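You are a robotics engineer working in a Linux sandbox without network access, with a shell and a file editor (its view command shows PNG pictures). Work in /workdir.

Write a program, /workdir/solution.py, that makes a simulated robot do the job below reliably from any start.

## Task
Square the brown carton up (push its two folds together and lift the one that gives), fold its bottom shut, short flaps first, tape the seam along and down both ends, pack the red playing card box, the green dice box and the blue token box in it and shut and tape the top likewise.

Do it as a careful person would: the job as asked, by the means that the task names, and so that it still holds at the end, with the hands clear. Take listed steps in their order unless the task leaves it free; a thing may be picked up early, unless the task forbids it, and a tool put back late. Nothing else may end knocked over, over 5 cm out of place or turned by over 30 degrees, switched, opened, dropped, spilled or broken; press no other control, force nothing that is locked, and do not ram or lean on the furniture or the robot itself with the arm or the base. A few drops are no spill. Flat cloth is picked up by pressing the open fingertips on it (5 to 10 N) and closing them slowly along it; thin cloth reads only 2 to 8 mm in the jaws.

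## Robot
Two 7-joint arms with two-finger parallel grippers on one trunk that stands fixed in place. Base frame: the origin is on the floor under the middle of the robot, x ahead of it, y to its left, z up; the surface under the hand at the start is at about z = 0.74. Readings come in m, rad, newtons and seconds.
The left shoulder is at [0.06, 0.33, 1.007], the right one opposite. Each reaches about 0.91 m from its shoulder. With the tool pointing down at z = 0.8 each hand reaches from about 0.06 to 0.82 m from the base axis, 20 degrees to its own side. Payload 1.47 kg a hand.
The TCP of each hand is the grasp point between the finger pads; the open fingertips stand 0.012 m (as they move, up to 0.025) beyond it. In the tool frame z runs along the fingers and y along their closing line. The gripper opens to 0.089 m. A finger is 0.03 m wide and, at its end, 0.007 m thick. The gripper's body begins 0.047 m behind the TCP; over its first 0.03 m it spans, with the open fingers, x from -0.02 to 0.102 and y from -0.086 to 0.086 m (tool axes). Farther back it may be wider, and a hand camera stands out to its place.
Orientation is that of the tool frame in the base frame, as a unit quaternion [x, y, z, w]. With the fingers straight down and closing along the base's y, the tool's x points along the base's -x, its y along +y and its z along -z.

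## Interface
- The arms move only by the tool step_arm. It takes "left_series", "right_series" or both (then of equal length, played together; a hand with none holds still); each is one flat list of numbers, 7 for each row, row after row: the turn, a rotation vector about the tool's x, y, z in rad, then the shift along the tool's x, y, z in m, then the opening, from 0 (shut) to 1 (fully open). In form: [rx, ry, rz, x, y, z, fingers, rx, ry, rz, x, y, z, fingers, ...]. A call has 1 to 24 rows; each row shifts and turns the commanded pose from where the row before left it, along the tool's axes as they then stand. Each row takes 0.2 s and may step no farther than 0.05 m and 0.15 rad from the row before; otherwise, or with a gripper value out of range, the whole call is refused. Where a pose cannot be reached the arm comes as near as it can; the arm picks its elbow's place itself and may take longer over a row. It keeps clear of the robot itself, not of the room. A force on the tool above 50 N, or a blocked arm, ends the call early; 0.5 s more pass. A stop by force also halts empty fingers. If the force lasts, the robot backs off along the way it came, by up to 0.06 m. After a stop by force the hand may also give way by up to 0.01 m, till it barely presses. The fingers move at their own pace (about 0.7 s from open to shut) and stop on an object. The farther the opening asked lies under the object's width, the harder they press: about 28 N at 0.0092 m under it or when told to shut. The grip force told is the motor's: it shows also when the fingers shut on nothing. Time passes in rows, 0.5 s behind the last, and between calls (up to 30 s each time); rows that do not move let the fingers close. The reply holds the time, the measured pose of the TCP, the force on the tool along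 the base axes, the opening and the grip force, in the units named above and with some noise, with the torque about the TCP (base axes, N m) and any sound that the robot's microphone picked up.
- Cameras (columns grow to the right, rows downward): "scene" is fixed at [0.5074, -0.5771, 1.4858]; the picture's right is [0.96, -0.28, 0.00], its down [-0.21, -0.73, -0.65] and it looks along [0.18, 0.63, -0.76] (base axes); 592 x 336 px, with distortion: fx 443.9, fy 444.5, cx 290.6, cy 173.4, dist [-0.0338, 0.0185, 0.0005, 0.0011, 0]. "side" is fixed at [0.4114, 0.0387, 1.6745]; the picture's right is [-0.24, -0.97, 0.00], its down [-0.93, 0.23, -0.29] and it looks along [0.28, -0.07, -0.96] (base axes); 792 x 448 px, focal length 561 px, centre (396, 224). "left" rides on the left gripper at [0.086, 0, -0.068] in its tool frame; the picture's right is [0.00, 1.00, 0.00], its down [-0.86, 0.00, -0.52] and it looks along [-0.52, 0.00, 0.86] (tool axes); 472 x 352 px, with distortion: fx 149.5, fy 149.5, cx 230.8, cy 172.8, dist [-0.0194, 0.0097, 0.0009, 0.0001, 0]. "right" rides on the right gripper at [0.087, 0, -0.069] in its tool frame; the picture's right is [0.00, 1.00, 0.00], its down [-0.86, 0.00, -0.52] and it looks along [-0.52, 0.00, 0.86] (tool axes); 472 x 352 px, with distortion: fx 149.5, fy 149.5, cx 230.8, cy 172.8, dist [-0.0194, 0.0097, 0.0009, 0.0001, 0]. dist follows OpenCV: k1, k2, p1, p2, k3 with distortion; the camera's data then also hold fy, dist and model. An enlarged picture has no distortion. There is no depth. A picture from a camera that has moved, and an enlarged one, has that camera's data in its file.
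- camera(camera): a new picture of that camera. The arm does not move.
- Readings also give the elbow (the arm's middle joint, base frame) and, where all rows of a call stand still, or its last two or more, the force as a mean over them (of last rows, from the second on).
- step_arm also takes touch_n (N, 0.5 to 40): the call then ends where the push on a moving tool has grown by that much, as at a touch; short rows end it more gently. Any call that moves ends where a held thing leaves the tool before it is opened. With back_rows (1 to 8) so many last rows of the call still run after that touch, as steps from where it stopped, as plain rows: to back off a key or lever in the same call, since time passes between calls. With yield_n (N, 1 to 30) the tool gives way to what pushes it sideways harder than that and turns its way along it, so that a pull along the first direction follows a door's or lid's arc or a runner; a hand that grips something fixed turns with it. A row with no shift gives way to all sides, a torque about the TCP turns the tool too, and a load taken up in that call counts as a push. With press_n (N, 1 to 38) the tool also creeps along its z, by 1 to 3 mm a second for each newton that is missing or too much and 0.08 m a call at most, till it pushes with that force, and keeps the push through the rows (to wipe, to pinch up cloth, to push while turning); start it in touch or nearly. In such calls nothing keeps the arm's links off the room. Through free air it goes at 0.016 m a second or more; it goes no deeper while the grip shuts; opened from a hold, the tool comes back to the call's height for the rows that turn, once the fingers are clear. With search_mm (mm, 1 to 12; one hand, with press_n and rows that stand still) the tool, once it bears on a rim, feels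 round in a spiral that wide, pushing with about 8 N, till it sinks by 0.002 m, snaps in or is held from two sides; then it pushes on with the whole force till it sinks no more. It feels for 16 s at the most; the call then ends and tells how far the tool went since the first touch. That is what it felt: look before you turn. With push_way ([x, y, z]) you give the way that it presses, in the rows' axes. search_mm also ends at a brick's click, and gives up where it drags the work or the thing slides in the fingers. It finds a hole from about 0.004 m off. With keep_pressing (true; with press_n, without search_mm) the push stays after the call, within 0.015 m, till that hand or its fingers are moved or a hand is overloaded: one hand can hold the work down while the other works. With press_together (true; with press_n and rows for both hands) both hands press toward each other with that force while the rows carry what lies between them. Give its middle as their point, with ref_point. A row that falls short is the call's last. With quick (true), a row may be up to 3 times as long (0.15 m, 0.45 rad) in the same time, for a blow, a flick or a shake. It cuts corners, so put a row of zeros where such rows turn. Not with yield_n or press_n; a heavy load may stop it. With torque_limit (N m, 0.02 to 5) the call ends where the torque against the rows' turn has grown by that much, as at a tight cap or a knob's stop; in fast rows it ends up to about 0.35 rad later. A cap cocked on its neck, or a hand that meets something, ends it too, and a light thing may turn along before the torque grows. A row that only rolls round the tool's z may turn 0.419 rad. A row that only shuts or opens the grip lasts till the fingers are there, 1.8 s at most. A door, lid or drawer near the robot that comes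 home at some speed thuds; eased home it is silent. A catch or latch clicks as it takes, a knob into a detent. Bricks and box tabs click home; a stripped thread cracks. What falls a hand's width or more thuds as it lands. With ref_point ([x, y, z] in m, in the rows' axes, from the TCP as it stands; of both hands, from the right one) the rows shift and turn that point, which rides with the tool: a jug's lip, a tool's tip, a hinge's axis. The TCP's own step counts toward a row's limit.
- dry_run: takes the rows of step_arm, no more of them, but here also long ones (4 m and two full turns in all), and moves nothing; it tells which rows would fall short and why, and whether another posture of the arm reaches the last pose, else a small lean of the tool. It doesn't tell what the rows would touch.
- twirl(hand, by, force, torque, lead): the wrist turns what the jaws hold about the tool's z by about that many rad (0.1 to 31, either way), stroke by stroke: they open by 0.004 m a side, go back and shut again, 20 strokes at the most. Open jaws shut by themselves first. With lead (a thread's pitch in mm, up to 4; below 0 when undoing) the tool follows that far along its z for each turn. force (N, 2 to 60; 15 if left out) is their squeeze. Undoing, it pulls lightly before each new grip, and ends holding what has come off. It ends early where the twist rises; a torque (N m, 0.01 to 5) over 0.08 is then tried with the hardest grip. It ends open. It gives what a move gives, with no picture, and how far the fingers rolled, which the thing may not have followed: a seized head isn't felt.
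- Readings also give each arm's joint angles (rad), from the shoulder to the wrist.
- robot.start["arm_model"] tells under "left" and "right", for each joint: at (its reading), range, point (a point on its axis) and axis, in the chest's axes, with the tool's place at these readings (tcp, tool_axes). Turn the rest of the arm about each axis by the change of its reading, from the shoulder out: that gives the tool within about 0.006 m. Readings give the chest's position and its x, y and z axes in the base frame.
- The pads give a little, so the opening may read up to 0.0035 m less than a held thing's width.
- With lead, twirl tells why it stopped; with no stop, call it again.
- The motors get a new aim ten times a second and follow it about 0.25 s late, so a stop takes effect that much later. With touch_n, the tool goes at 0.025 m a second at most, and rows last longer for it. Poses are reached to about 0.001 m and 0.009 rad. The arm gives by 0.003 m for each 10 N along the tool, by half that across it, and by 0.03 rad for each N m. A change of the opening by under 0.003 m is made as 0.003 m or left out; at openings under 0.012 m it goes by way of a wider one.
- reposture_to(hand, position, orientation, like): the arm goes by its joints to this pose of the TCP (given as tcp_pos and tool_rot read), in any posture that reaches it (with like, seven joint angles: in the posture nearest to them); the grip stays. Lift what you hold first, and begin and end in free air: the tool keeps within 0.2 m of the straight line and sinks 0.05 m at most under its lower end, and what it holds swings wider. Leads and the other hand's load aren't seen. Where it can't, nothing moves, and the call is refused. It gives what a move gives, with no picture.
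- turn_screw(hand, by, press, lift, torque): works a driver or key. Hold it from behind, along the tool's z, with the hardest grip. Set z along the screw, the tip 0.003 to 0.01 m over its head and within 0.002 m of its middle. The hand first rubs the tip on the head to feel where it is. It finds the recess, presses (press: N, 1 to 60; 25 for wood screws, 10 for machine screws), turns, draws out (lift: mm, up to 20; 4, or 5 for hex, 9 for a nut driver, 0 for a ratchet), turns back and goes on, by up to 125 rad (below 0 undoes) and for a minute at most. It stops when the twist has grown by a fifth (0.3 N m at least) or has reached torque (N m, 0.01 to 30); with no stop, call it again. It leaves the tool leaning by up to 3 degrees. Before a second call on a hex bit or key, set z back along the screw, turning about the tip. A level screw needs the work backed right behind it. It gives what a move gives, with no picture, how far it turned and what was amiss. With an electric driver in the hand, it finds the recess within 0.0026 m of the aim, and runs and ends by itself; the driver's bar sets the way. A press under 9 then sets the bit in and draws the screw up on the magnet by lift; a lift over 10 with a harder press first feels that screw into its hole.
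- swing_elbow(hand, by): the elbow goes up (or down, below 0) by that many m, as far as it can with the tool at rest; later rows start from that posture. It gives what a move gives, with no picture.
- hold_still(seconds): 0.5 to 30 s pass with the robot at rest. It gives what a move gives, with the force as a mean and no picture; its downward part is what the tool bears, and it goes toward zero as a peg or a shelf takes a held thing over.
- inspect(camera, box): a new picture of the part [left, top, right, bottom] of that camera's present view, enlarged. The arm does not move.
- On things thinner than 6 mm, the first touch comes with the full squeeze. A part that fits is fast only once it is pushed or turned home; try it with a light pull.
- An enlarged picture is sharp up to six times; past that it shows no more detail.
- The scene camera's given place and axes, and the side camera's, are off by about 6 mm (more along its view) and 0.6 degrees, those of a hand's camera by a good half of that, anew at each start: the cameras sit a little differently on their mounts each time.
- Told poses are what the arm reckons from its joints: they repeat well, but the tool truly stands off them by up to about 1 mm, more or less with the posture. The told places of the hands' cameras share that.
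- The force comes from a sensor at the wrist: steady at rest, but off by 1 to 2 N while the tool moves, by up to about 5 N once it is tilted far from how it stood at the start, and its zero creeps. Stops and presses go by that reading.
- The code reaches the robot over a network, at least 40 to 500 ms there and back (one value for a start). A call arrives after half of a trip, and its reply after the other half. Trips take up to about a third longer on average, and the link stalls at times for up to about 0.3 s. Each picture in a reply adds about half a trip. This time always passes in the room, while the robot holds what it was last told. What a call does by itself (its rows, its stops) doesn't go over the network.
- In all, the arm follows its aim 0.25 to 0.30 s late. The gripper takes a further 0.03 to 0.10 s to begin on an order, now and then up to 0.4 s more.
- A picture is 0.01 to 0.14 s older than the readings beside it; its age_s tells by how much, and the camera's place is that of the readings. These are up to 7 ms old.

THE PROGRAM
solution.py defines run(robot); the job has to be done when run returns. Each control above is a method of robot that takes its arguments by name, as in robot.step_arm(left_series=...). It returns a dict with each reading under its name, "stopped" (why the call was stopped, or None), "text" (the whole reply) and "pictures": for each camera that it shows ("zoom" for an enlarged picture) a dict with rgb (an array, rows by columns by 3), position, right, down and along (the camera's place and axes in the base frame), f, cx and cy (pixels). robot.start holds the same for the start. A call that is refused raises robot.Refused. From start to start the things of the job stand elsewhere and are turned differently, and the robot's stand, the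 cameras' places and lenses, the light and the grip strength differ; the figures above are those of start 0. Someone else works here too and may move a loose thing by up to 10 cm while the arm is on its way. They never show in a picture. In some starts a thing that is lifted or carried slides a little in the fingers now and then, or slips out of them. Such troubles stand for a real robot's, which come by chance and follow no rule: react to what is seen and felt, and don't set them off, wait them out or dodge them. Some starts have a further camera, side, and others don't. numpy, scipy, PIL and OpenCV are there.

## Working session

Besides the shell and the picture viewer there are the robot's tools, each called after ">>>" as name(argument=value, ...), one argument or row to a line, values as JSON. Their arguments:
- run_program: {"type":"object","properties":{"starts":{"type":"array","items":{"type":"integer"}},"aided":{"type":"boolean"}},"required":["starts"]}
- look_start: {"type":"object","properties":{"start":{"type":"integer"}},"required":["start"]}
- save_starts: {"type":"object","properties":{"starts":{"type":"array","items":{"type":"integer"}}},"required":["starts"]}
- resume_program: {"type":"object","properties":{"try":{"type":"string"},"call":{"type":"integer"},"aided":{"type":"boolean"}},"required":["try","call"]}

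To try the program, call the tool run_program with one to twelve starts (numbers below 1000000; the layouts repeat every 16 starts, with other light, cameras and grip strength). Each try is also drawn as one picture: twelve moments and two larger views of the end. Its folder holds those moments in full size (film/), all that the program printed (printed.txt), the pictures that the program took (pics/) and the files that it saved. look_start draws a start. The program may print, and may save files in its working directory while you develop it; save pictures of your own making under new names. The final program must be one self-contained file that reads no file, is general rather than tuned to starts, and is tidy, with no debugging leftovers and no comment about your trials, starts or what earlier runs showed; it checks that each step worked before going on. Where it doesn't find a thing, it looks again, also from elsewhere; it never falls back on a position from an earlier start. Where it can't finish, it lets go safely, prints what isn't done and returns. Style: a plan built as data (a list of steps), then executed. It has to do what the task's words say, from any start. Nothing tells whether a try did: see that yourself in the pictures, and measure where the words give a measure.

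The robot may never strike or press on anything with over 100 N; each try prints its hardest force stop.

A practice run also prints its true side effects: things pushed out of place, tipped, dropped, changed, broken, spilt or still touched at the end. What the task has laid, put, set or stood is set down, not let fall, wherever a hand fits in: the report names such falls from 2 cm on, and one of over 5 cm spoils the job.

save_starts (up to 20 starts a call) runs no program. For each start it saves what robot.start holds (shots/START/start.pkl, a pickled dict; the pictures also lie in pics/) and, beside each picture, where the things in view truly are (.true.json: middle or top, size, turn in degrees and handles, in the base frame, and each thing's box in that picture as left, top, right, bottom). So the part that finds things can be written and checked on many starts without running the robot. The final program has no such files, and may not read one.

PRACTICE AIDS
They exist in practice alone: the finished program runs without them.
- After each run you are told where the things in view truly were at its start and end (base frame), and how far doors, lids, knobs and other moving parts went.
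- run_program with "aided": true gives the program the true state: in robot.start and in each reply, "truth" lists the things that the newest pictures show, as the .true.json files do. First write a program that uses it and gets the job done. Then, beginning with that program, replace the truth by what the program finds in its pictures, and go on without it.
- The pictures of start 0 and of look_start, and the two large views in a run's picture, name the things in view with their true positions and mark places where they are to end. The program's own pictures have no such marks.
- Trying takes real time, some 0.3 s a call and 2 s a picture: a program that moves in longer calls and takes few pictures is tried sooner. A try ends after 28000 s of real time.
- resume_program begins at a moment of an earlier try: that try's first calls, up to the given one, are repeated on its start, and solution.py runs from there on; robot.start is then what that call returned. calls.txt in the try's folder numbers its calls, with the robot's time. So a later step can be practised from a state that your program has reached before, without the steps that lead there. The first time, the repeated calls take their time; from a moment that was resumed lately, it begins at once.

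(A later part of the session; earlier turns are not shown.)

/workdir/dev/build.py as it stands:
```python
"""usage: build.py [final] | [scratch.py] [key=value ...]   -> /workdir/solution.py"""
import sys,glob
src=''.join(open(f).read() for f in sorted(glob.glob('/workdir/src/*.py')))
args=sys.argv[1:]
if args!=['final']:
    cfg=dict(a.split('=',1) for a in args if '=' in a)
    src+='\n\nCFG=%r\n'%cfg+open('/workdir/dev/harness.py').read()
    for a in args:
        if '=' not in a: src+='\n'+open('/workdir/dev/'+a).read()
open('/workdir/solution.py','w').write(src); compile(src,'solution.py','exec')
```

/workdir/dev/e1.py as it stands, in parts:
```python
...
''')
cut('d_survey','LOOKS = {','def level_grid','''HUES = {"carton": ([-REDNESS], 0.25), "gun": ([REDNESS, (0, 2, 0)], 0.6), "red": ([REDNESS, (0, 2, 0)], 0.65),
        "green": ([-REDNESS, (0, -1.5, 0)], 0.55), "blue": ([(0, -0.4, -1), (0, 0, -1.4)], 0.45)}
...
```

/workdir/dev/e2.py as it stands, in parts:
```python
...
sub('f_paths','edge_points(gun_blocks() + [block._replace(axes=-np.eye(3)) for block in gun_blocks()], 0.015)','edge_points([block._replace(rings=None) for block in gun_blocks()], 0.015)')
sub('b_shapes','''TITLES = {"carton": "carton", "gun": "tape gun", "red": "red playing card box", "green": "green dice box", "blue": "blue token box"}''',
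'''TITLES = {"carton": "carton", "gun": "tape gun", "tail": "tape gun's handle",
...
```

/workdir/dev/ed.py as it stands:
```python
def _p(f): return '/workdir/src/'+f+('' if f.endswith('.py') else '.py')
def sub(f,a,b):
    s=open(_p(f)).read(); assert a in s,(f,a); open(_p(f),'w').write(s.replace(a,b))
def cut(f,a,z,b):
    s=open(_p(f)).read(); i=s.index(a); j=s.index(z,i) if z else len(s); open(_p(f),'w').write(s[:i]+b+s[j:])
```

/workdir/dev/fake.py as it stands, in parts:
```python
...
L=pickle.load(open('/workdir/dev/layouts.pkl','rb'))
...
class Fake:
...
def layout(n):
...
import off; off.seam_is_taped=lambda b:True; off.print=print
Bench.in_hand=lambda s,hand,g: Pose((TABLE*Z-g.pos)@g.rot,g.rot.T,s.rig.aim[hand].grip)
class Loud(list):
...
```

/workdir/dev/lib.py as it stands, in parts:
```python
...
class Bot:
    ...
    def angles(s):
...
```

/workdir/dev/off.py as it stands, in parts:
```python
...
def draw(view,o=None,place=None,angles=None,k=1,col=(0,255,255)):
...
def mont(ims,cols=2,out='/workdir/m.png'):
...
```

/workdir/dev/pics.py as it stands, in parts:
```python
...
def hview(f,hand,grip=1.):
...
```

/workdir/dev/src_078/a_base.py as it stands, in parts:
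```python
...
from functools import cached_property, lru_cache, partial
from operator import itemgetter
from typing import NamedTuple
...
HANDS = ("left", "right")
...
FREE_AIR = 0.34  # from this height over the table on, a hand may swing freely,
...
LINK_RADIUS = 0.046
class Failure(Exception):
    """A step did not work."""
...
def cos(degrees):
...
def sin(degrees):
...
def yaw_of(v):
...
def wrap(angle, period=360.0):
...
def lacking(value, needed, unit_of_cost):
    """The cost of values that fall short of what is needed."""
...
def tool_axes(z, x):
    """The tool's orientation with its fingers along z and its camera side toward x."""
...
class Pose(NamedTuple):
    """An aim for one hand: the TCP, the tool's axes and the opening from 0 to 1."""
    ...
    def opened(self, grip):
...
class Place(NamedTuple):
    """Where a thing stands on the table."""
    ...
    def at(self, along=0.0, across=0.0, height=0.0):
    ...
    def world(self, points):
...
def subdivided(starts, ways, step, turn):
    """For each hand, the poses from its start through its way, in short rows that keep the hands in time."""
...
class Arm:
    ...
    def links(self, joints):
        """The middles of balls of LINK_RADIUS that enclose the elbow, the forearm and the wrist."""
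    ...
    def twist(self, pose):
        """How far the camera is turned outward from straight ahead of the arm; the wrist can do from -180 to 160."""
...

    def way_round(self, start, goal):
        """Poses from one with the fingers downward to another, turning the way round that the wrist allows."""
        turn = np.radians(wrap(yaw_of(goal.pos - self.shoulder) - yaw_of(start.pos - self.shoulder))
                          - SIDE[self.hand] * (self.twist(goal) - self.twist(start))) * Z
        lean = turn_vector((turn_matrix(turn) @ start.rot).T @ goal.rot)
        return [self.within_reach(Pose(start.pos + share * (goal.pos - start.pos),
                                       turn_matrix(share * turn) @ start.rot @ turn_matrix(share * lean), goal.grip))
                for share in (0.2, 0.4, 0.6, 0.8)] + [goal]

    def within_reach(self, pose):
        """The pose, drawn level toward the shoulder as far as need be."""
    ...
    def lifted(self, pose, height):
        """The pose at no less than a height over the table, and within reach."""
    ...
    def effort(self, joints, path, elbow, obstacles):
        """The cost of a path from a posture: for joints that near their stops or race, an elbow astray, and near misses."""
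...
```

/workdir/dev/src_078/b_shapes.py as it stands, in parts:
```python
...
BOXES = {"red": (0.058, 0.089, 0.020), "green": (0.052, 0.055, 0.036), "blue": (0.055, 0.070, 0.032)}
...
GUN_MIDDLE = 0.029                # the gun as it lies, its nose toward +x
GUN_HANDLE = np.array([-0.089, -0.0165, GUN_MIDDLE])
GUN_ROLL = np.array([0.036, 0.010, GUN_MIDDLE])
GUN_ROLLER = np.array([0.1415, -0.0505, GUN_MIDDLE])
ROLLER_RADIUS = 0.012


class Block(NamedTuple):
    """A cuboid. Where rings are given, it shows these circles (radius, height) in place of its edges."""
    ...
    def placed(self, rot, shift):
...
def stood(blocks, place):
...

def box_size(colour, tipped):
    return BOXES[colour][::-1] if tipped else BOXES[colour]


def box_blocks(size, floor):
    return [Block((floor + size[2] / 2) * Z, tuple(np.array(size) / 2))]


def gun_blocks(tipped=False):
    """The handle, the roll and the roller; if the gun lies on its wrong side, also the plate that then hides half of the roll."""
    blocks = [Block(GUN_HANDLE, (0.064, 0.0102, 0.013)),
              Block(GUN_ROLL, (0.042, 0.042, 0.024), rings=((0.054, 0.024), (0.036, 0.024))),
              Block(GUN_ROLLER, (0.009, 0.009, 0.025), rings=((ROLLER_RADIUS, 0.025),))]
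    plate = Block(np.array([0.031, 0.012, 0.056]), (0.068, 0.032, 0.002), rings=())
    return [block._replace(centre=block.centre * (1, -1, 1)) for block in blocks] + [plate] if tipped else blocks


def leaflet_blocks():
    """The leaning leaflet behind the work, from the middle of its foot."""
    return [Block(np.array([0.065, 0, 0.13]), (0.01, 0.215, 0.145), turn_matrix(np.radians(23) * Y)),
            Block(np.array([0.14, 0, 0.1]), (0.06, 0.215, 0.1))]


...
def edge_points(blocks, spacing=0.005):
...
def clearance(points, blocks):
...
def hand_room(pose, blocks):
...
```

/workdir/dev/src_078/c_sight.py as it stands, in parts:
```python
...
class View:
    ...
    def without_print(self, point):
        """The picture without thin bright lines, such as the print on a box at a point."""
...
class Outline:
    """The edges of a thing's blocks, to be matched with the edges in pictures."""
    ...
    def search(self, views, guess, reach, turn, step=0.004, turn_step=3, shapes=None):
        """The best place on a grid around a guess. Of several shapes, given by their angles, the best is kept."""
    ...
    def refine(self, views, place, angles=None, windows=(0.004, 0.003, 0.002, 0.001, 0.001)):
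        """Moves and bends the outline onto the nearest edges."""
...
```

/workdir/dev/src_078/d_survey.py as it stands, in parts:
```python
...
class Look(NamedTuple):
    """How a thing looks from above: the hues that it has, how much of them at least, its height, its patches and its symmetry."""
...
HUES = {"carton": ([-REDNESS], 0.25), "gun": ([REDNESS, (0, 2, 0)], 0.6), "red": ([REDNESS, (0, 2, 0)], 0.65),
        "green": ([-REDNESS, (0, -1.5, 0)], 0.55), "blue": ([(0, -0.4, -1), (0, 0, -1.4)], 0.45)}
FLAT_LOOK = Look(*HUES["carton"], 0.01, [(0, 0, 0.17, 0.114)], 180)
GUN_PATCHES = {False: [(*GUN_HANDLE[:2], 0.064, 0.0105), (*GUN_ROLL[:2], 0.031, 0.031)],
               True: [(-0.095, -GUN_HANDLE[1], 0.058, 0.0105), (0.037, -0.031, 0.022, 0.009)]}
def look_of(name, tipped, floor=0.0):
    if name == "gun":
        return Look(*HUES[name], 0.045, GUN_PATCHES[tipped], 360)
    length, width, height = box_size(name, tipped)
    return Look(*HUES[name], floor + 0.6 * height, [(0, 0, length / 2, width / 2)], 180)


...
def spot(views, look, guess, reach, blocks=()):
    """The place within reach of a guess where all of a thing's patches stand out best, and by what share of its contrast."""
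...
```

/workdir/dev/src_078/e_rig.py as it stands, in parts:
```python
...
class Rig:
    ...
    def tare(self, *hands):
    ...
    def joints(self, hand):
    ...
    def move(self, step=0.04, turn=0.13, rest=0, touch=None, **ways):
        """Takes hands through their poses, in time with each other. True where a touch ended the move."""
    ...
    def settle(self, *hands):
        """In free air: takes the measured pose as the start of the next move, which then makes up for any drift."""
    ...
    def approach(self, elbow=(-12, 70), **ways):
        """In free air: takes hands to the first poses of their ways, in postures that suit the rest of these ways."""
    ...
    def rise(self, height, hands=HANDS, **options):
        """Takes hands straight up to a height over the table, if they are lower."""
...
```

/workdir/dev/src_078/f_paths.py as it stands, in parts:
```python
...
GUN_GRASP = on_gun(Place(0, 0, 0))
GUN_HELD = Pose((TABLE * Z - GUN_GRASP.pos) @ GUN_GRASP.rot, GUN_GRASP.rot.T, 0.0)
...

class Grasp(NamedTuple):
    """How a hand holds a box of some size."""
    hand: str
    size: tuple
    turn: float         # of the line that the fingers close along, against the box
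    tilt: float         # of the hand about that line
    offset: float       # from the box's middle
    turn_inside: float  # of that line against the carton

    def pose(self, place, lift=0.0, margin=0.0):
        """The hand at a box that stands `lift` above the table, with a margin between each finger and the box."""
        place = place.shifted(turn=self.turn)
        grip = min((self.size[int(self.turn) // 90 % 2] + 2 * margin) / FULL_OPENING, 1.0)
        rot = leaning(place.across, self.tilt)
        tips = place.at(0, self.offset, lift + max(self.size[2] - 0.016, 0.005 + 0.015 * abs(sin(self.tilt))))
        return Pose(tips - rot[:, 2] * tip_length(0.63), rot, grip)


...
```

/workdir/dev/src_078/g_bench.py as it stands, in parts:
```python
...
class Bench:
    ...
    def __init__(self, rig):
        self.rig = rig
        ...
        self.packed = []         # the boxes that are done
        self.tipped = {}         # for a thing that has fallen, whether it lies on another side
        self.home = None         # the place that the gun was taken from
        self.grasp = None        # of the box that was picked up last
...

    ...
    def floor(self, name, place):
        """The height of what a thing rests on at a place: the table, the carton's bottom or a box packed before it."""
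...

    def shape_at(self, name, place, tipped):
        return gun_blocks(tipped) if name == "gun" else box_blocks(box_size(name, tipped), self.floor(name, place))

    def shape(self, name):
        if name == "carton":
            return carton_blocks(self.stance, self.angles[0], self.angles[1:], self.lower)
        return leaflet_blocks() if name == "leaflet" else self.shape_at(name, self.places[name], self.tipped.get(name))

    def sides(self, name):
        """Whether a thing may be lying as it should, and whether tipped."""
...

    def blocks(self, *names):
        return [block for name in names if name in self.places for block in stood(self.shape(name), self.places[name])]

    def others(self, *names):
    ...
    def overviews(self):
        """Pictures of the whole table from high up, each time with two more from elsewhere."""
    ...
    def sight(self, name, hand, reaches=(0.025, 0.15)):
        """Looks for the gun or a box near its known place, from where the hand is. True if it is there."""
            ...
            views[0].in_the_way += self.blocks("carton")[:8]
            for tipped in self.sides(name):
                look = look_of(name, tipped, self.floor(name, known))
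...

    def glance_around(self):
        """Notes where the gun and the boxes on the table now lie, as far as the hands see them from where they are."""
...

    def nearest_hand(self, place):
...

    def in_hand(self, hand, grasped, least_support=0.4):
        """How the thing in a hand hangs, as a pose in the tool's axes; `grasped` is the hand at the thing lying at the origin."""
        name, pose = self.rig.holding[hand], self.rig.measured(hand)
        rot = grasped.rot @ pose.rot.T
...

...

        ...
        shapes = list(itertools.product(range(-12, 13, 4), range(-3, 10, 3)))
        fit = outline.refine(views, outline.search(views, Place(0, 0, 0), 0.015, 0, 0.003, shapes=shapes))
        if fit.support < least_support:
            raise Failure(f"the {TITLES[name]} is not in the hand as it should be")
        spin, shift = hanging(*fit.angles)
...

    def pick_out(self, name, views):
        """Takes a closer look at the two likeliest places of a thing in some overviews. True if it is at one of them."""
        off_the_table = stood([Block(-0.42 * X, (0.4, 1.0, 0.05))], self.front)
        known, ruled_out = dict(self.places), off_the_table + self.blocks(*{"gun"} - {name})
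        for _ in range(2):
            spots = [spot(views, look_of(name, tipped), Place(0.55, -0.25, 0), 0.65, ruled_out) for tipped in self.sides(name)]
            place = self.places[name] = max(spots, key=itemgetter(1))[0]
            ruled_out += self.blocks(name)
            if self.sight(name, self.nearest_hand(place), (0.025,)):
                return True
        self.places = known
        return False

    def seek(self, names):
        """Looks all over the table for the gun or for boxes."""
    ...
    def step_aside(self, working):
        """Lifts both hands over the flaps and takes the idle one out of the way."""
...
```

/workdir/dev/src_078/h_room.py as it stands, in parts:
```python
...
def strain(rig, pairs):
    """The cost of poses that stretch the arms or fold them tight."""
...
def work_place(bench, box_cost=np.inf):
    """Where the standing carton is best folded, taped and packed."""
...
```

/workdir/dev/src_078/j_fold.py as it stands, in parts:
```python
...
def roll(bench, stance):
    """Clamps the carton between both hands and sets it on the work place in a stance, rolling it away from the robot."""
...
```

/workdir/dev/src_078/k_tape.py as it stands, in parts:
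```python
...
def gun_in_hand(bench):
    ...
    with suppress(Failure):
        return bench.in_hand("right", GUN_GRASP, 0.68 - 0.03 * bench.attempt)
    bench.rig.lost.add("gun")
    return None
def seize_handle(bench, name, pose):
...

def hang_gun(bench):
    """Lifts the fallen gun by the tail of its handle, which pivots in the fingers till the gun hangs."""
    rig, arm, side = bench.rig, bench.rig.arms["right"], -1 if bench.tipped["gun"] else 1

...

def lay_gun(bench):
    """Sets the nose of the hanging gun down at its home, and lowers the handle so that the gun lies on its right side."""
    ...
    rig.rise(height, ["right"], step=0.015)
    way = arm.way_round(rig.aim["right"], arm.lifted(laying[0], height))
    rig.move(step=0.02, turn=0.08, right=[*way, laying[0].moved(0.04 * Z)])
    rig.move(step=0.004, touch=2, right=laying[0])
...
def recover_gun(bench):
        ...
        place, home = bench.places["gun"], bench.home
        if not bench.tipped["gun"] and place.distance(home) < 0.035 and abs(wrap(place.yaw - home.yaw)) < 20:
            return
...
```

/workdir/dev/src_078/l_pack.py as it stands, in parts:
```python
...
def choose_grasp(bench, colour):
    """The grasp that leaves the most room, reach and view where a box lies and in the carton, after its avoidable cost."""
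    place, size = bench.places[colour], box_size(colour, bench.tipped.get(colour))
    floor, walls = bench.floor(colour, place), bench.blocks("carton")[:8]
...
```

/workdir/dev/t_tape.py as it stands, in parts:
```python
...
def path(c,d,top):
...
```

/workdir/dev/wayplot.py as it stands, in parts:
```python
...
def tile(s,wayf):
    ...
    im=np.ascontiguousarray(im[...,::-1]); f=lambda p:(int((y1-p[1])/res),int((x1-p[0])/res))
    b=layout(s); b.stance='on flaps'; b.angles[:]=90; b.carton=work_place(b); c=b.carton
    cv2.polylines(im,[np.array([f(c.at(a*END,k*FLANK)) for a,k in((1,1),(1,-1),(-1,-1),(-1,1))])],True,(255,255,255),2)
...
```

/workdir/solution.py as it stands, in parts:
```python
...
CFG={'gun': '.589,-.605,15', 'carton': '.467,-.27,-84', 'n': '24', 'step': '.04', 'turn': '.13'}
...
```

```bash
cd /workdir/dev; cp -r ../src src_ctx13_start; python - <<'E'
from ed import *
# slide measurement
sub('g_bench','''    def in_hand(self, hand, grasped, least_support=0.4):
        """How the thing in a hand hangs, as a pose in the tool's axes; `grasped` is the hand at the thing lying at the origin."""
''','''    def in_hand(self, hand, grasped, slides=(0.0,)):
        """How the thing in a hand hangs, as a pose in the tool's axes.

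        `grasped` is the hand at the thing lying at the origin; `slides` tell roughly how far ahead the thing may have slid.
        """
''')
sub('g_bench','''        fit = outline.refine(views, outline.search(views, Place(0, 0, 0), 0.015, 0, 0.003, shapes=shapes))
        if fit.support < least_support:
''','''        fit = max((outline.refine(views, outline.search(views, Place(slide, 0, 0), 0.015, 0, 0.003, shapes=shapes))
                   for slide in slides), key=attrgetter("support"))
        if fit.support < 0.4:
''')
sub('a_base','import itemgetter','import attrgetter, itemgetter')
sub('k_tape','''        return bench.in_hand("right", GUN_GRASP, 0.68 - 0.03 * bench.attempt)
''','''        held = bench.in_hand("right", GUN_GRASP, (0.0, 0.03, 0.06, 0.09))
        ahead, aside, _ = abs(GUN_GRASP.rot @ (held.pos - GUN_HELD.pos))
        if ahead < 0.02 and aside < 0.008:
            return held
''')
# the gun on edge
sub('b_shapes','''ROLLER_RADIUS = 0.012
''','''ROLLER_RADIUS = 0.012
FLAT, TIPPED, ON_EDGE = range(3)  # how a thing rests: as it should, on another side or, the gun, on its roll and roller
EDGE_SLOPE = 49                   # of the gun's handle then
''')
cut('b_shapes','def box_size','def box_blocks','''def box_size(colour, rest):
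    return BOXES[colour][::-1] if rest == TIPPED else BOXES[colour]


''')
cut('b_shapes','def gun_blocks','def leaflet_blocks','''def on_edge(slope):
    """The axes and the origin of the gun as it stands on its roller, from the point under its handle at rest."""
    nose = X * cos(slope) - Z * sin(slope)
    axes = np.column_stack([nose, np.cross(Y, nose), Y])
    return axes, 0.177 * X + ROLLER_RADIUS * Z - axes @ GUN_ROLLER


def gun_blocks(rest=FLAT):
    """The handle, the roll and the roller; unless the gun lies on it, also the plate that hides half of the roll."""
    faces = (0.024, -0.024) if rest == ON_EDGE else (0.024,)
    blocks = [Block(GUN_HANDLE, (0.064, 0.0102, 0.013)),
              Block(GUN_ROLL, (0.042, 0.042, 0.024), rings=tuple(itertools.product((0.054, 0.036), faces))),
              Block(GUN_ROLLER, (0.009, 0.009, 0.025), rings=((ROLLER_RADIUS, 0.025),))]
    plate = Block(np.array([0.031, -0.012, 0.002]), (0.068, 0.032, 0.002), rings=())
    if rest == TIPPED:
        return [block._replace(centre=block.centre * (1, -1, -1) + 2 * GUN_MIDDLE * Z) for block in blocks + [plate]]
    return [block.placed(*on_edge(EDGE_SLOPE)) for block in blocks + [plate]] if rest == ON_EDGE else blocks


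''')
cut('d_survey','GUN_PATCHES','    length, width, height','''GUN_LOOKS = {FLAT: (0.045, [(*GUN_HANDLE[:2], 0.064, 0.0105), (*GUN_ROLL[:2], 0.031, 0.031)], 360),
             TIPPED: (0.045, [(-0.095, -GUN_HANDLE[1], 0.058, 0.0105), (0.037, -0.031, 0.022, 0.009)], 360),
             ON_EDGE: (0.165, [(0, 0, 0.04, 0.013)], 180)}


def look_of(name, rest, floor=0.0):
    if name == "gun":
        return Look(*HUES[name], *GUN_LOOKS[rest])
''')
sub('d_survey','box_size(name, tipped)','box_size(name, rest)')
sub('g_bench','''        self.tipped = {}         # for a thing that has fallen, whether it lies on another side
''','''        self.rests = dict.fromkeys(("gun", *BOXES), FLAT)
''')
cut('g_bench','    def shape_at','    def shape(','''    def shape_at(self, name, place, rest):
        return gun_blocks(rest) if name == "gun" else box_blocks(box_size(name, rest), self.floor(name, place))

''')
sub('g_bench','self.tipped.get(name)','self.rests[name]')
sub('l_pack','bench.tipped.get(colour)','bench.rests[colour]')
cut('g_bench','    def sides','    def blocks','''    def likely_rests(self, name):
        if name not in self.rig.lost:
            return (FLAT,)
        return (FLAT, TIPPED, ON_EDGE) if name == "gun" else (FLAT, TIPPED)

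''')
cut('g_bench','            for tipped in self.sides(name):','    def glance_around','''            for rest in self.likely_rests(name):
                look = look_of(name, rest, self.floor(name, known))
                place, contrast = spot(views, look, known, reach, self.blocks(*{"gun", "red"} - {name, *self.packed}))
                outline = Outline(partial(self.shape_at, name, place, rest), spacing=0.005)
                doubt = (0.045, 180) if rest == ON_EDGE else (0.018, 12 if name == "gun" else 90)
                fit = outline.refine(views, outline.search(views, place, *doubt, 0.003, 4))
                if contrast > 0.2 and fit.support > 0.55:
                    found.append((fit.support - 0.05 * (rest != FLAT), fit.place, rest))
            if found:
                _, self.places[name], self.rests[name] = max(found)
                return True
        return False

''')
cut('g_bench','    def pick_out','    def seek','''    def pick_out(self, name, views):
        """Takes a closer look at the likeliest places of a thing in some overviews. True if it is at one of them."""
        elsewhere = stood([Block(-0.42 * X, (0.4, 1.0, 0.05))], self.front) + self.blocks(*{"gun"} - {name})
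        known, ruled_out = (dict(self.places), dict(self.rests)), {rest: list(elsewhere) for rest in self.likely_rests(name)}
        for rest in 2 * self.likely_rests(name):
            self.rests[name] = rest
            self.places[name] = spot(views, look_of(name, rest), Place(0.55, -0.25, 0), 0.65, ruled_out[rest])[0]
            ruled_out[rest] += self.blocks(name)
            if self.sight(name, self.nearest_hand(self.places[name]), (0.025,)):
                return True
        self.places, self.rests = known
        return False

''')
sub('k_tape','-1 if bench.tipped["gun"] else 1','-1 if bench.rests["gun"] == TIPPED else 1')
sub('k_tape','if not bench.tipped["gun"] and','if bench.rests["gun"] == FLAT and')
E
grep -n "tipped" ../src/*.py *.py | grep -v "^solution_" | cut -c1-200
cat > t_edge.py <<'E'
from pics import *
d='/workdir/runs/078_start90/pics/'; ims=[]
for n,h in ((148,'right'),(152,'left'),(153,'right'),(154,'right'),(159,'left'),(160,'right'),(167,'right'),(168,'right')):
    v=hview(d+'%d_zoom.png'%n,h); t=time.process_time()
    p,c=spot([v],look_of('gun',ON_EDGE),Place(.7,-.5,0),.15)
    o=Outline(partial(gun_blocks,ON_EDGE),spacing=.005); w=v.without_print(p.at()); f=o.refine([w],o.search([w],p,.045,180,.003,4))
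    print(n,np.round(p,3),'%.2f'%c,np.round(f.place,3),'%.2f'%f.support,'%.1fs'%(time.process_time()-t)); ims.append(draw(v,o,f.place))
mont(ims,3)
E
OMP_NUM_THREADS=1 python t_edge.py
```

```text
../src/f_paths.py:142:    """The hand on the tail of the gun's handle, raised by an angle about the nose; `side` is -1 for a tipped gun."""
e1.py:7:cut('b_shapes','def box_blocks','def leaflet_blocks','''def box_size(colour, tipped):
e1.py:8:    return BOXES[colour][::-1] if tipped else BOXES[colour]
e1.py:15:def gun_blocks(tipped=False):
e1.py:21:    return [block._replace(centre=block.centre * (1, -1, 1)) for block in blocks] + [plate] if tipped else blocks
e1.py:32:def look_of(name, tipped, floor=0.0):
e1.py:34:        return Look(*HUES[name], 0.045, GUN_PATCHES[tipped], 360)
e1.py:35:    length, width, height = box_size(name, tipped)
e1.py:50:        self.tipped = {}         # for a thing that has fallen, whether it lies on another side
e1.py:63:    def shape_at(self, name, place, tipped):
e1.py:64:        return gun_blocks(tipped) if name == "gun" else box_blocks(box_size(name, tipped), self.floor(name, place))
e1.py:69:        return leaflet_blocks() if name == "leaflet" else self.shape_at(name, self.places[name], self.tipped.get(name))
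e1.py:72:        """Whether a thing may be lying as it should, and whether tipped."""
e1.py:81:            for tipped in self.sides(name):
e1.py:82:                look = look_of(name, tipped, self.floor(name, known))
e1.py:84:                outline = Outline(partial(self.shape_at, name, place, tipped), spacing=0.005)
e1.py:87:                    found.append((fit.support - 0.05 * tipped, fit.place, tipped))
e1.py:89:                _, self.places[name], self.tipped[name] = max(found)
e1.py:94:sub('g_bench','''        points = (edge_points(stood(self.shape(name), Place(0, 0, 0)), 0.02)''','''        shape = self.shape_at(name, Place(0, 0, 0), self.tipped[name])
e1.py:98:''','''            spots = [spot(views, look_of(name, tipped), Place(0.55, -0.25, 0), 0.65, ruled_out) for tipped in self.sides(name)]
e1.py:166:    rig, arm, side = bench.rig, bench.rig.arms["right"], -1 if bench.tipped["gun"] else 1
e1.py:197:        if bench.tipped["gun"] or place.distance(bench.home) > 0.03 or abs(wrap(place.yaw - bench.home.yaw)) > 18:
e2.py:14:sub('g_bench','self.tipped[name])\n        points','self.tipped.get(name))\n        points')
e2.py:24:    rig, arm, side = bench.rig, bench.rig.arms["right"], -1 if bench.tipped["gun"] else 1
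e2.py:61:        if not bench.tipped["gun"] and place.distance(home) < 0.035 and abs(wrap(place.yaw - home.yaw)) < 20:
e2.py:96:    place, size = bench.places[colour], box_size(colour, bench.tipped.get(colour))
e2.py:136:cut('l_pack','    def finger(place, gap):','    rig.approach(**{hand: [arm.within_reach(finger','''    height, plain = box_size(colour, bench.tipped.get(colour))[2], fingering(arm, start.at(
e2.py:232:h=h.replace("log('SIGHT',name,r,","log('SIGHT',name,r,'tipped'*bool(s.tipped.get(name)),")
gunheld.py:15:    b=object.__new__(Bench); b.tipped={}; b.rig=type('R',(),{})(); b.rig.holding={'right':'gun'}; b.rig.lost=set(); b.rig.measured=lambda h:pose
harness.py:52:    log('SIGHT',name,r,'tipped'*bool(s.tipped.get(name)),np.round(s.places[name],3),'err',err(s.places[name],Place(*T['centre'][:2],T['yaw']),360 if name=='gun' else 180) if T else '?');
148 [  0.696  -0.508 140.   ] 0.56 [ 0.699 -0.504 89.993] 0.91 1.6s
152 [  0.696  -0.48  110.   ] 0.70 [ 0.705 -0.508 92.372] 0.93 1.5s
153 [  0.732  -0.532 160.   ] 0.74 [ 0.704 -0.519 91.612] 0.95 1.5s
154 [  0.732  -0.532 160.   ] 0.75 [ 0.703 -0.519 91.191] 0.87 1.6s
159 [ 0.688 -0.388 90.   ] 0.68 [ 0.69  -0.404 93.775] 0.70 1.5s
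160 [  0.696  -0.508 120.   ] 0.74 [ 0.701 -0.521 91.243] 0.91 1.4s
167 [ 0.748 -0.52   0.   ] 0.78 [ 0.705 -0.518 91.234] 0.97 1.4s
168 [ 0.748 -0.52   0.   ] 0.81 [ 0.705 -0.518 91.569] 0.82 1.6s
```

View /workdir/m.png

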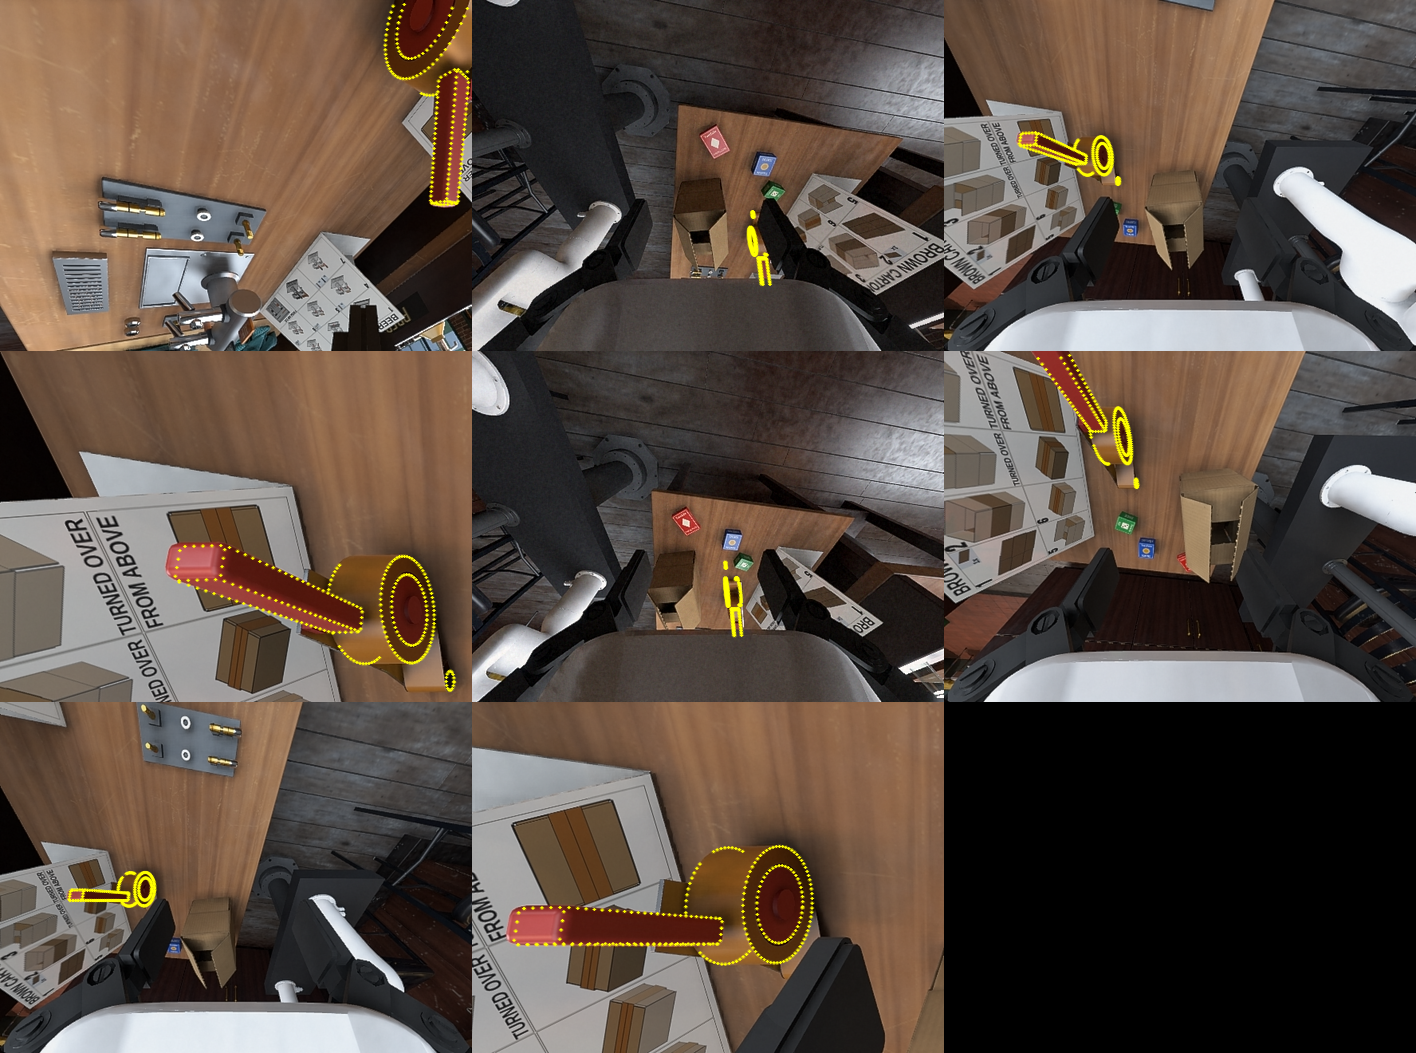

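```bash
cd /workdir/dev; sed -i "s/'tipped'\*bool(s.tipped.get(name))/'rest%d'%s.rests[name]/" harness.py; sed -i "s/b.tipped={}/b.rests={'gun':0}/" gunheld.py; sed -i "s/Bench.in_hand=lambda s,hand,g:/Bench.in_hand=lambda s,hand,g,*a:/" fake.py; python - <<'E'
from ed import *
sub('f_paths','''class Grasp(NamedTuple):''','''def on_raised_tail(place, slope, tilt, grip=0.0, back=0.0):
    """The hand on the tail of the gun that stands on edge, or `back` behind it, the wrist tilted toward the roll's hub."""
    axes, origin = on_edge(slope)
    rot = tool_axes(place.axes @ (axes[:, 0] * cos(tilt) - Y * sin(tilt)), place.across)
    return Pose(place.world(origin + axes @ (GUN_HANDLE - (0.036 + back) * X)) - 0.01 * rot[:, 2], rot, grip)


class Grasp(NamedTuple):''')
sub('k_tape','''def lay_gun(bench):''','''def hang_gun_from_edge(bench):
    """Takes the gun that has come to stand on edge by its raised tail, and rocks it onto its nose."""
    rig, arm, around = bench.rig, bench.rig.arms["right"], bench.others("gun")

    def way(tilt):
        return ([on_raised_tail(bench.places["gun"], EDGE_SLOPE, tilt, 0.6, back) for back in (0.08, 0.0)]
                + [on_raised_tail(bench.places["gun"], slope, tilt) for slope in (63, 77, 90)])

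    def cost(tilt):
        return (strain(rig, [{"right": pose} for pose in way(tilt)[:2]]) + (tilt / 30) ** 2
                + lacking([hand_room(pose, around) for pose in way(tilt)], 0.03, 0.005))

    tilt = min(range(-45, 46, 15), key=cost)
    bench.step_aside("right")
    rig.rise(FREE_AIR, ["right"])
    rig.approach(right=[arm.lifted(way(tilt)[0], FREE_AIR), *way(tilt)[:2], arm.within_reach(way(tilt)[-1])])
    if not bench.sight("gun", "right") or bench.rests["gun"] != ON_EDGE:
        raise Failure("the tape gun is not where it was")
    behind, grasp, *rocking = way(tilt)
    rig.move(step=0.02, right=behind)
    seize_handle(bench, "tail", grasp)
    rig.move(step=0.012, right=[arm.within_reach(pose) for pose in rocking])


def lay_gun(bench):''')
sub('k_tape','''            return
        hang_gun(bench)
''','''            return
        (hang_gun_from_edge if bench.rests["gun"] == ON_EDGE else hang_gun)(bench)
''')
E
cat > t_edge2.py <<'E'
from fake import *
import off
def trial(n,p):
    b=layout(n); b.stance='on flaps'; b.angles[:]=(90,42,87,42,87); b.carton=work_place(b); b.home=b.places['gun']; next(b.overviews())
    b.places['gun']=Place(*p); b.rests['gun']=ON_EDGE
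    if clearance(edge_points(b.blocks('gun')),b.others('gun'))<.005: return '  - '
    del LOGS[:]
    try: off.hang_gun_from_edge(b)
    except Failure as e: return ' H! '
    try: off.lay_gun(b)
    except Failure as e: return ' L! '
    R=[e for e in LOGS if e['h']=='right']; blocks=b.blocks('carton','leaflet')
    return '%4d'%(1e3*min(min(hand_room(e['pose'].opened(round(float(e['pose'].grip),1)),blocks),clearance(b.rig.arms['right'].links(e['q']),blocks)-LINK_RADIUS) for e in R[::3]))
n=int(sys.argv[1]); g=L[n]['gun']; print('yaw',*range(-180,180,30))
for dx,dy in ((.105,.08),(0,.08),(-.1,.08),(0,0)):
    print(np.round((g[0]+dx,g[1]+dy),2),*[trial(n,(g[0]+dx,g[1]+dy,yaw)) for yaw in range(-180,180,30)],flush=True)
E
export OMP_NUM_THREADS=1; (python t_edge2.py 10 > /tmp/a.txt 2>&1 &  python t_edge2.py 12 > /tmp/b.txt 2>&1; wait); grep -v SHORT /tmp/a.txt /tmp/b.txt | cut -c12-200; grep -c SHORT /tmp/a.txt /tmp/b.txt
```

```text
yaw -180 -150 -120 -90 -60 -30 0 30 60 90 120 150
[ 0.7  -0.52]  H!   H!   104   86   84   -    -    -   125  L!   H!   H! 
[ 0.6  -0.52]  H!    93   77   61   39   70   70  118  139  L!    54  H! 
[ 0.5  -0.52]   54   62   50   22   30   44   76  118   76   -    61  112
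[ 0.6 -0.6]  H!   121  112   99   95  124  147  152  152  117  H!   H! 
yaw -180 -150 -120 -90 -60 -30 0 30 60 90 120 150
[ 0.76 -0.33]  H!   H!    49   49   45   40   31   -    -    51   47  H! 
[ 0.66 -0.33]  H!   H!    41   45   38   28   35   39   47   45   48   - 
[ 0.56 -0.33]   -    26   12   -1   -1   -1   11   34   -    -    -    - 
[ 0.66 -0.41]  H!    44   44   46   38   39   46   46   45  L!    -   H! 
/tmp/a.txt:2
/tmp/b.txt:1
```

```bash
cd /workdir/dev; grep SHORT /tmp/a.txt /tmp/b.txt; cat > /tmp/t.py <<'E'
import sys; sys.path.insert(0,'/workdir/dev'); sys.argv.append('v')
s=open('/workdir/dev/t_edge2.py').read(); exec(s[:s.index('n=int(')])
print(trial(10,(.704,-.519,91))); a=Fake().arms['right']; print(a.limits.T,[int(a.twist(e['pose'])) for e in LOGS if e['h']=='right'][::4])
E
python /tmp/t.py
```

```text
/tmp/a.txt:   SHORT lay_gun right [ 0.4  0.2 -0.6  1.6  0.2  0.9  3.1]
/tmp/a.txt:   SHORT lay_gun>rise right [ 1.9 -0.1 -1.9  1.2 -0.1  1.6  3.1]
/tmp/b.txt:   SHORT lay_gun right [ 1.2  0.5 -1.8  1.   0.6  2.   3.1]
trial>overviews>rise l sw21 [ 1.3 -0.4 -0.7  2.  -0.3  1.5 -2.5] r sw52 [ 2.1 -0.7 -1.4  1.6 -0.7  1.7 -2.4]
trial>overviews>approach l sw3 [ 1.  -0.1 -0.5  1.7 -0.   1.5  0.3] r sw23 [ 1.1 -0.3 -1.1  1.8 -0.3  1.5 -0.3]
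trial>overviews>approach l sw-4 [ 1.1  0.1 -0.5  1.5  0.   1.5  2.2] r sw7 [ 0.7 -0.1 -1.2  1.7 -0.1  1.5  1.1]
trial>hang_gun_from_edge>step_aside>approach l sw23 [ 0.8 -0.4 -0.7  2.  -0.3  1.4  1.8]
trial>hang_gun_from_edge>approach>reposture r sw-12 [-0.5  0.7 -0.3  1.   1.1  1.6  2.5]
trial>hang_gun_from_edge>approach r sw-12 [-0.5  0.7 -0.3  1.   1.1  1.6  2.5]
trial>hang_gun_from_edge r sw-12 [-0.5  0.8 -0.3  1.1  1.1  1.5  2.4]
trial>hang_gun_from_edge>seize_handle r sw-10 [-0.4  0.7 -0.3  1.4  1.1  1.3  2.3]
trial>hang_gun_from_edge>seize_handle>seize r sw-10 [-0.4  0.7 -0.3  1.4  1.1  1.3  2.3]
trial>hang_gun_from_edge r sw-6 [ 0.3  0.2 -0.5  1.8  0.3  0.6  2.9]
trial>lay_gun>rise r sw-5 [ 0.3  0.2 -0.5  1.6  0.2  0.8  2.9]
   SHORT trial>lay_gun right [ 0.4  0.2 -0.6  1.6  0.2  0.9  3.1]
 L! 
[[-3.0543 -2.0246 -3.0543 -0.0524 -3.0543 -1.6581 -3.0543]
 [ 3.0543  2.0595  3.0543  3.1591  3.0543  3.1067  3.0543]] [77, 130, 156, 156, 156, 157, 159, 160, 163, 166, -189, -186, -185, -181]
```

```bash
cd /workdir/dev; python - <<'E'
from ed import *
sub('a_base','''    def way_round(self, start, goal):
        """Poses from one with the fingers downward to another, turning the way round that the wrist allows."""
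        turn = np.radians(wrap(yaw_of(goal.pos - self.shoulder) - yaw_of(start.pos - self.shoulder))
''','''    def way_round(self, start, goal, laps=0):
        """Poses from one with the fingers downward to another, turning the way round that the wrist allows."""
        turn = np.radians(wrap(yaw_of(goal.pos - self.shoulder) - yaw_of(start.pos - self.shoulder)) + 360 * laps
''')
sub('k_tape','''    way = arm.way_round(rig.aim["right"], arm.lifted(laying[0], height))
''','''    ways = [subdivided(rig.aim, {"right": arm.way_round(rig.aim["right"], arm.lifted(laying[0], height), laps)}, 0.06, 0.24)
            for laps in (0, -1, 1)]  # the wrist may be wound up either way
    way = min((way["right"] for way in ways), key=lambda way: arm.effort(rig.joints("right"), way, (-30, 90), ()))
''')
E
python /tmp/t.py | tail -8 | head -5; sed -n 116,124p ../runs/078_start90/calls.txt; ls ../runs/065_start26/*.st | head -12; cat > x_lost.py <<'E'
def before(bench):
    rig=bench.rig; rig.lost.add('gun'); rig.holding['right']=None; rig.settle(*HANDS); rig.aim['right']=rig.aim['right'].opened(0); COUNT[0]=int(CFG['call'])
    rig.mount_error={h:np.zeros(6) for h in HANDS}; rig.tare(*HANDS)
    if 'carton' in CFG: bench.carton=Place(*eval(CFG['carton']))
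    if 'gun' in CFG: bench.home=bench.places['gun']=Place(*eval(CFG['gun']))
E
grep "=====" ../runs/065_start26/log.txt | sed -n 8,11p; grep -m3 "SIGHT gun" ../runs/065_start26/log.txt; python build.py x_lost.py state=065_start26/8 call=120 gun=.589,-.605,15 carton=.467,-.27,-84 stop=11
```

```text
trial>lay_gun r sw-0 [-0.9  0.2 -0.   2.4  1.4  0.7 -2.2]
trial>lay_gun r sw0 [-0.8  0.4  0.   2.3  1.6  0.6 -2.4]
trial>lay_gun>lower r sw0 [-0.8  0.4  0.   2.3  1.6  0.6 -2.5]
trial>lay_gun>lower r sw0 [-0.8  0.4  0.   2.3  1.6  0.6 -2.5]
trial>lay_gun r sw0 [-0.7  0.2  0.   2.2  1.3  0.6 -1.9]
116 216.6 s step_arm
117 219.2 s step_arm
118 223.6 s step_arm
119 224.4 s step_arm
120 226.3 s step_arm
121 227.0 s inspect
122 228.0 s inspect
123 234.7 s step_arm
124 236.5 s step_arm
../runs/065_start26/0.st
../runs/065_start26/1.st
../runs/065_start26/10.st
../runs/065_start26/11.st
../runs/065_start26/12.st
../runs/065_start26/13.st
../runs/065_start26/14.st
../runs/065_start26/15.st
../runs/065_start26/16.st
../runs/065_start26/17.st
../runs/065_start26/18.st
../runs/065_start26/19.st
94 ===== 7 fold the bottom's long flaps
105 ===== 8 take the tape gun
117 ===== 9 tape the bottom
165 ===== 10 put the gun back
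19 SIGHT gun True  [ 0.59  -0.605 15.144] err 0.5 -0.1 0.1
59 SIGHT gun False  [ 0.59  -0.605 15.144] err ?
110 SIGHT gun True  [ 0.59  -0.606 15.352] err 0.9 -1.4 0.4
```

>>> resume_program(
  try="078_start90",
  call=120,
  aided=true,
)

```text
start 90: the program ran to its end; ended at 472 s after 101 calls; force stops 0; side effects: none; picture: runs/082_start90/film.png
truly, at the start (base frame, m): red playing card box middle [0.503, -0.025, 0.75], turned 31.0 degrees; brown carton inside top [0.465, -0.189, 0.813], turned -112.0 degrees; green dice box middle [0.72, -0.207, 0.758], turned 66.0 degrees; blue token box middle [0.663, -0.098, 0.756], turned 173.0 degrees; brown carton left bottom flap middle [0.441, -0.147, 0.748], turned to 0.0 degrees (shut 90.0, open 0.0); brown carton left wall middle [0.513, -0.176, 0.748], turned to 2.0 degrees (shut 90.0, open 0.0); brown carton back wall middle [0.45, -0.334, 0.751], turned to 178.0 degrees (shut 90.0, open 0.0); brown carton front bottom flap middle [0.426, -0.174, 0.742], turned to 0.0 degrees (shut 90.0, open 0.0); brown carton right wall middle [0.439, -0.362, 0.744], turned to 2.0 degrees (shut 90.0, open 0.0); brown carton back bottom flap middle [0.374, -0.304, 0.751], turned to 0.0 degrees (shut 90.0, open 0.0); brown carton back top flap middle [0.525, -0.364, 0.751], turned to 0.0 degrees (shut 90.0, open 0.0); brown carton right bottom flap middle [0.367, -0.333, 0.744], turned to -0.0 degrees (shut 90.0, open 0.0); brown carton right top flap middle [0.511, -0.39, 0.744], turned to -0.0 degrees (shut 90.0, open 0.0); brown carton left top flap middle [0.585, -0.205, 0.748], turned to 0.0 degrees (shut 90.0, open 0.0); brown carton front top flap middle [0.577, -0.234, 0.742], turned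 to 0.0 degrees (shut 90.0, open 0.0); red tape gun middle [0.589, -0.605, 0.769], turned 15.0 degrees
truly, at the end (base frame, m): brown carton middle [0.405, -0.239, 0.856], turned -82.0 degrees; red playing card box middle [0.503, -0.025, 0.75], turned 31.0 degrees; brown carton inside top [0.476, -0.229, 0.896], turned -82.0 degrees; green dice box middle [0.72, -0.207, 0.758], turned 66.0 degrees; blue token box middle [0.663, -0.098, 0.756], turned 173.0 degrees; red tape gun middle [0.41, -0.522, 0.789], turned 44.0 degrees; brown carton right wall middle [0.491, -0.33, 0.856], turned to 89.7 degrees (shut 90.0, open 0.0); brown carton right bottom flap middle [0.486, -0.295, 0.9], turned to 86.8 degrees (shut 90.0, open 0.0); brown carton front bottom flap middle [0.429, -0.236, 0.929], turned to 41.3 degrees (shut 90.0, open 0.0); white washer middle [0.505, -0.793, 0.758], turned 82.0 degrees; valve spool middle [0.416, -0.833, 0.764], turned -98.0 degrees; faucet lever middle [0.569, -0.803, 0.771], turned -98.0 degrees; brown carton right top flap middle [0.491, -0.33, 0.779], turned to -0.0 degrees (shut 90.0, open 0.0); brown carton back bottom flap middle [0.524, -0.222, 0.929], turned to 42.0 degrees (shut 90.0, open 0.0); white washer middle [0.498, -0.845, 0.758], turned 82.0 degrees; faucet lever middle [0.562, -0.854, 0.771], turned -98.0 degrees
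truly, parts that move: brown carton left bottom flap turns from 90 (shut) to 0 (open) degrees: 0 at the start, 0 to 87 on the way, 86 at the end; brown carton left wall turns from 90 (shut) to 0 (open) degrees: 2 at the start, 2 to 91 on the way, 89.7 at the end; brown carton back wall turns from 90 (shut) to 0 (open) degrees: 178 at the start, 89 to 178 on the way, 90.3 at the end; brown carton front bottom flap turns from 90 (shut) to 0 (open) degrees: 0 at the start, 0 to 42.1 on the way, 41.3 at the end; brown carton right wall turns from 90 (shut) to 0 (open) degrees: 2 at the start, 2 to 91 on the way, 89.7 at the end; brown carton back bottom flap turns from 90 (shut) to 0 (open) degrees: 0 at the start, 0 to 42 on the way, 42 at the end; brown carton back top flap turns from 90 (shut) to 0 (open) degrees: 0 at the start, 0 to 0.4 on the way, 0.4 at the end; brown carton right bottom flap turns from 90 (shut) to 0 (open) degrees: -0 at the start, -0 to 87.1 on the way, 86.8 at the end
take the tape gun: the tape gun is not where it was
take the tape gun: the tape gun is not where it was
take the tape gun: the tape gun is not where it was
take the tape gun: the tape gun is not where it was
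take the tape gun: the tape gun is not where it was
take the tape gun: the tape gun is not where it was
GAVE UP 8 take the tape gun
8@120 t 472 real 455
```

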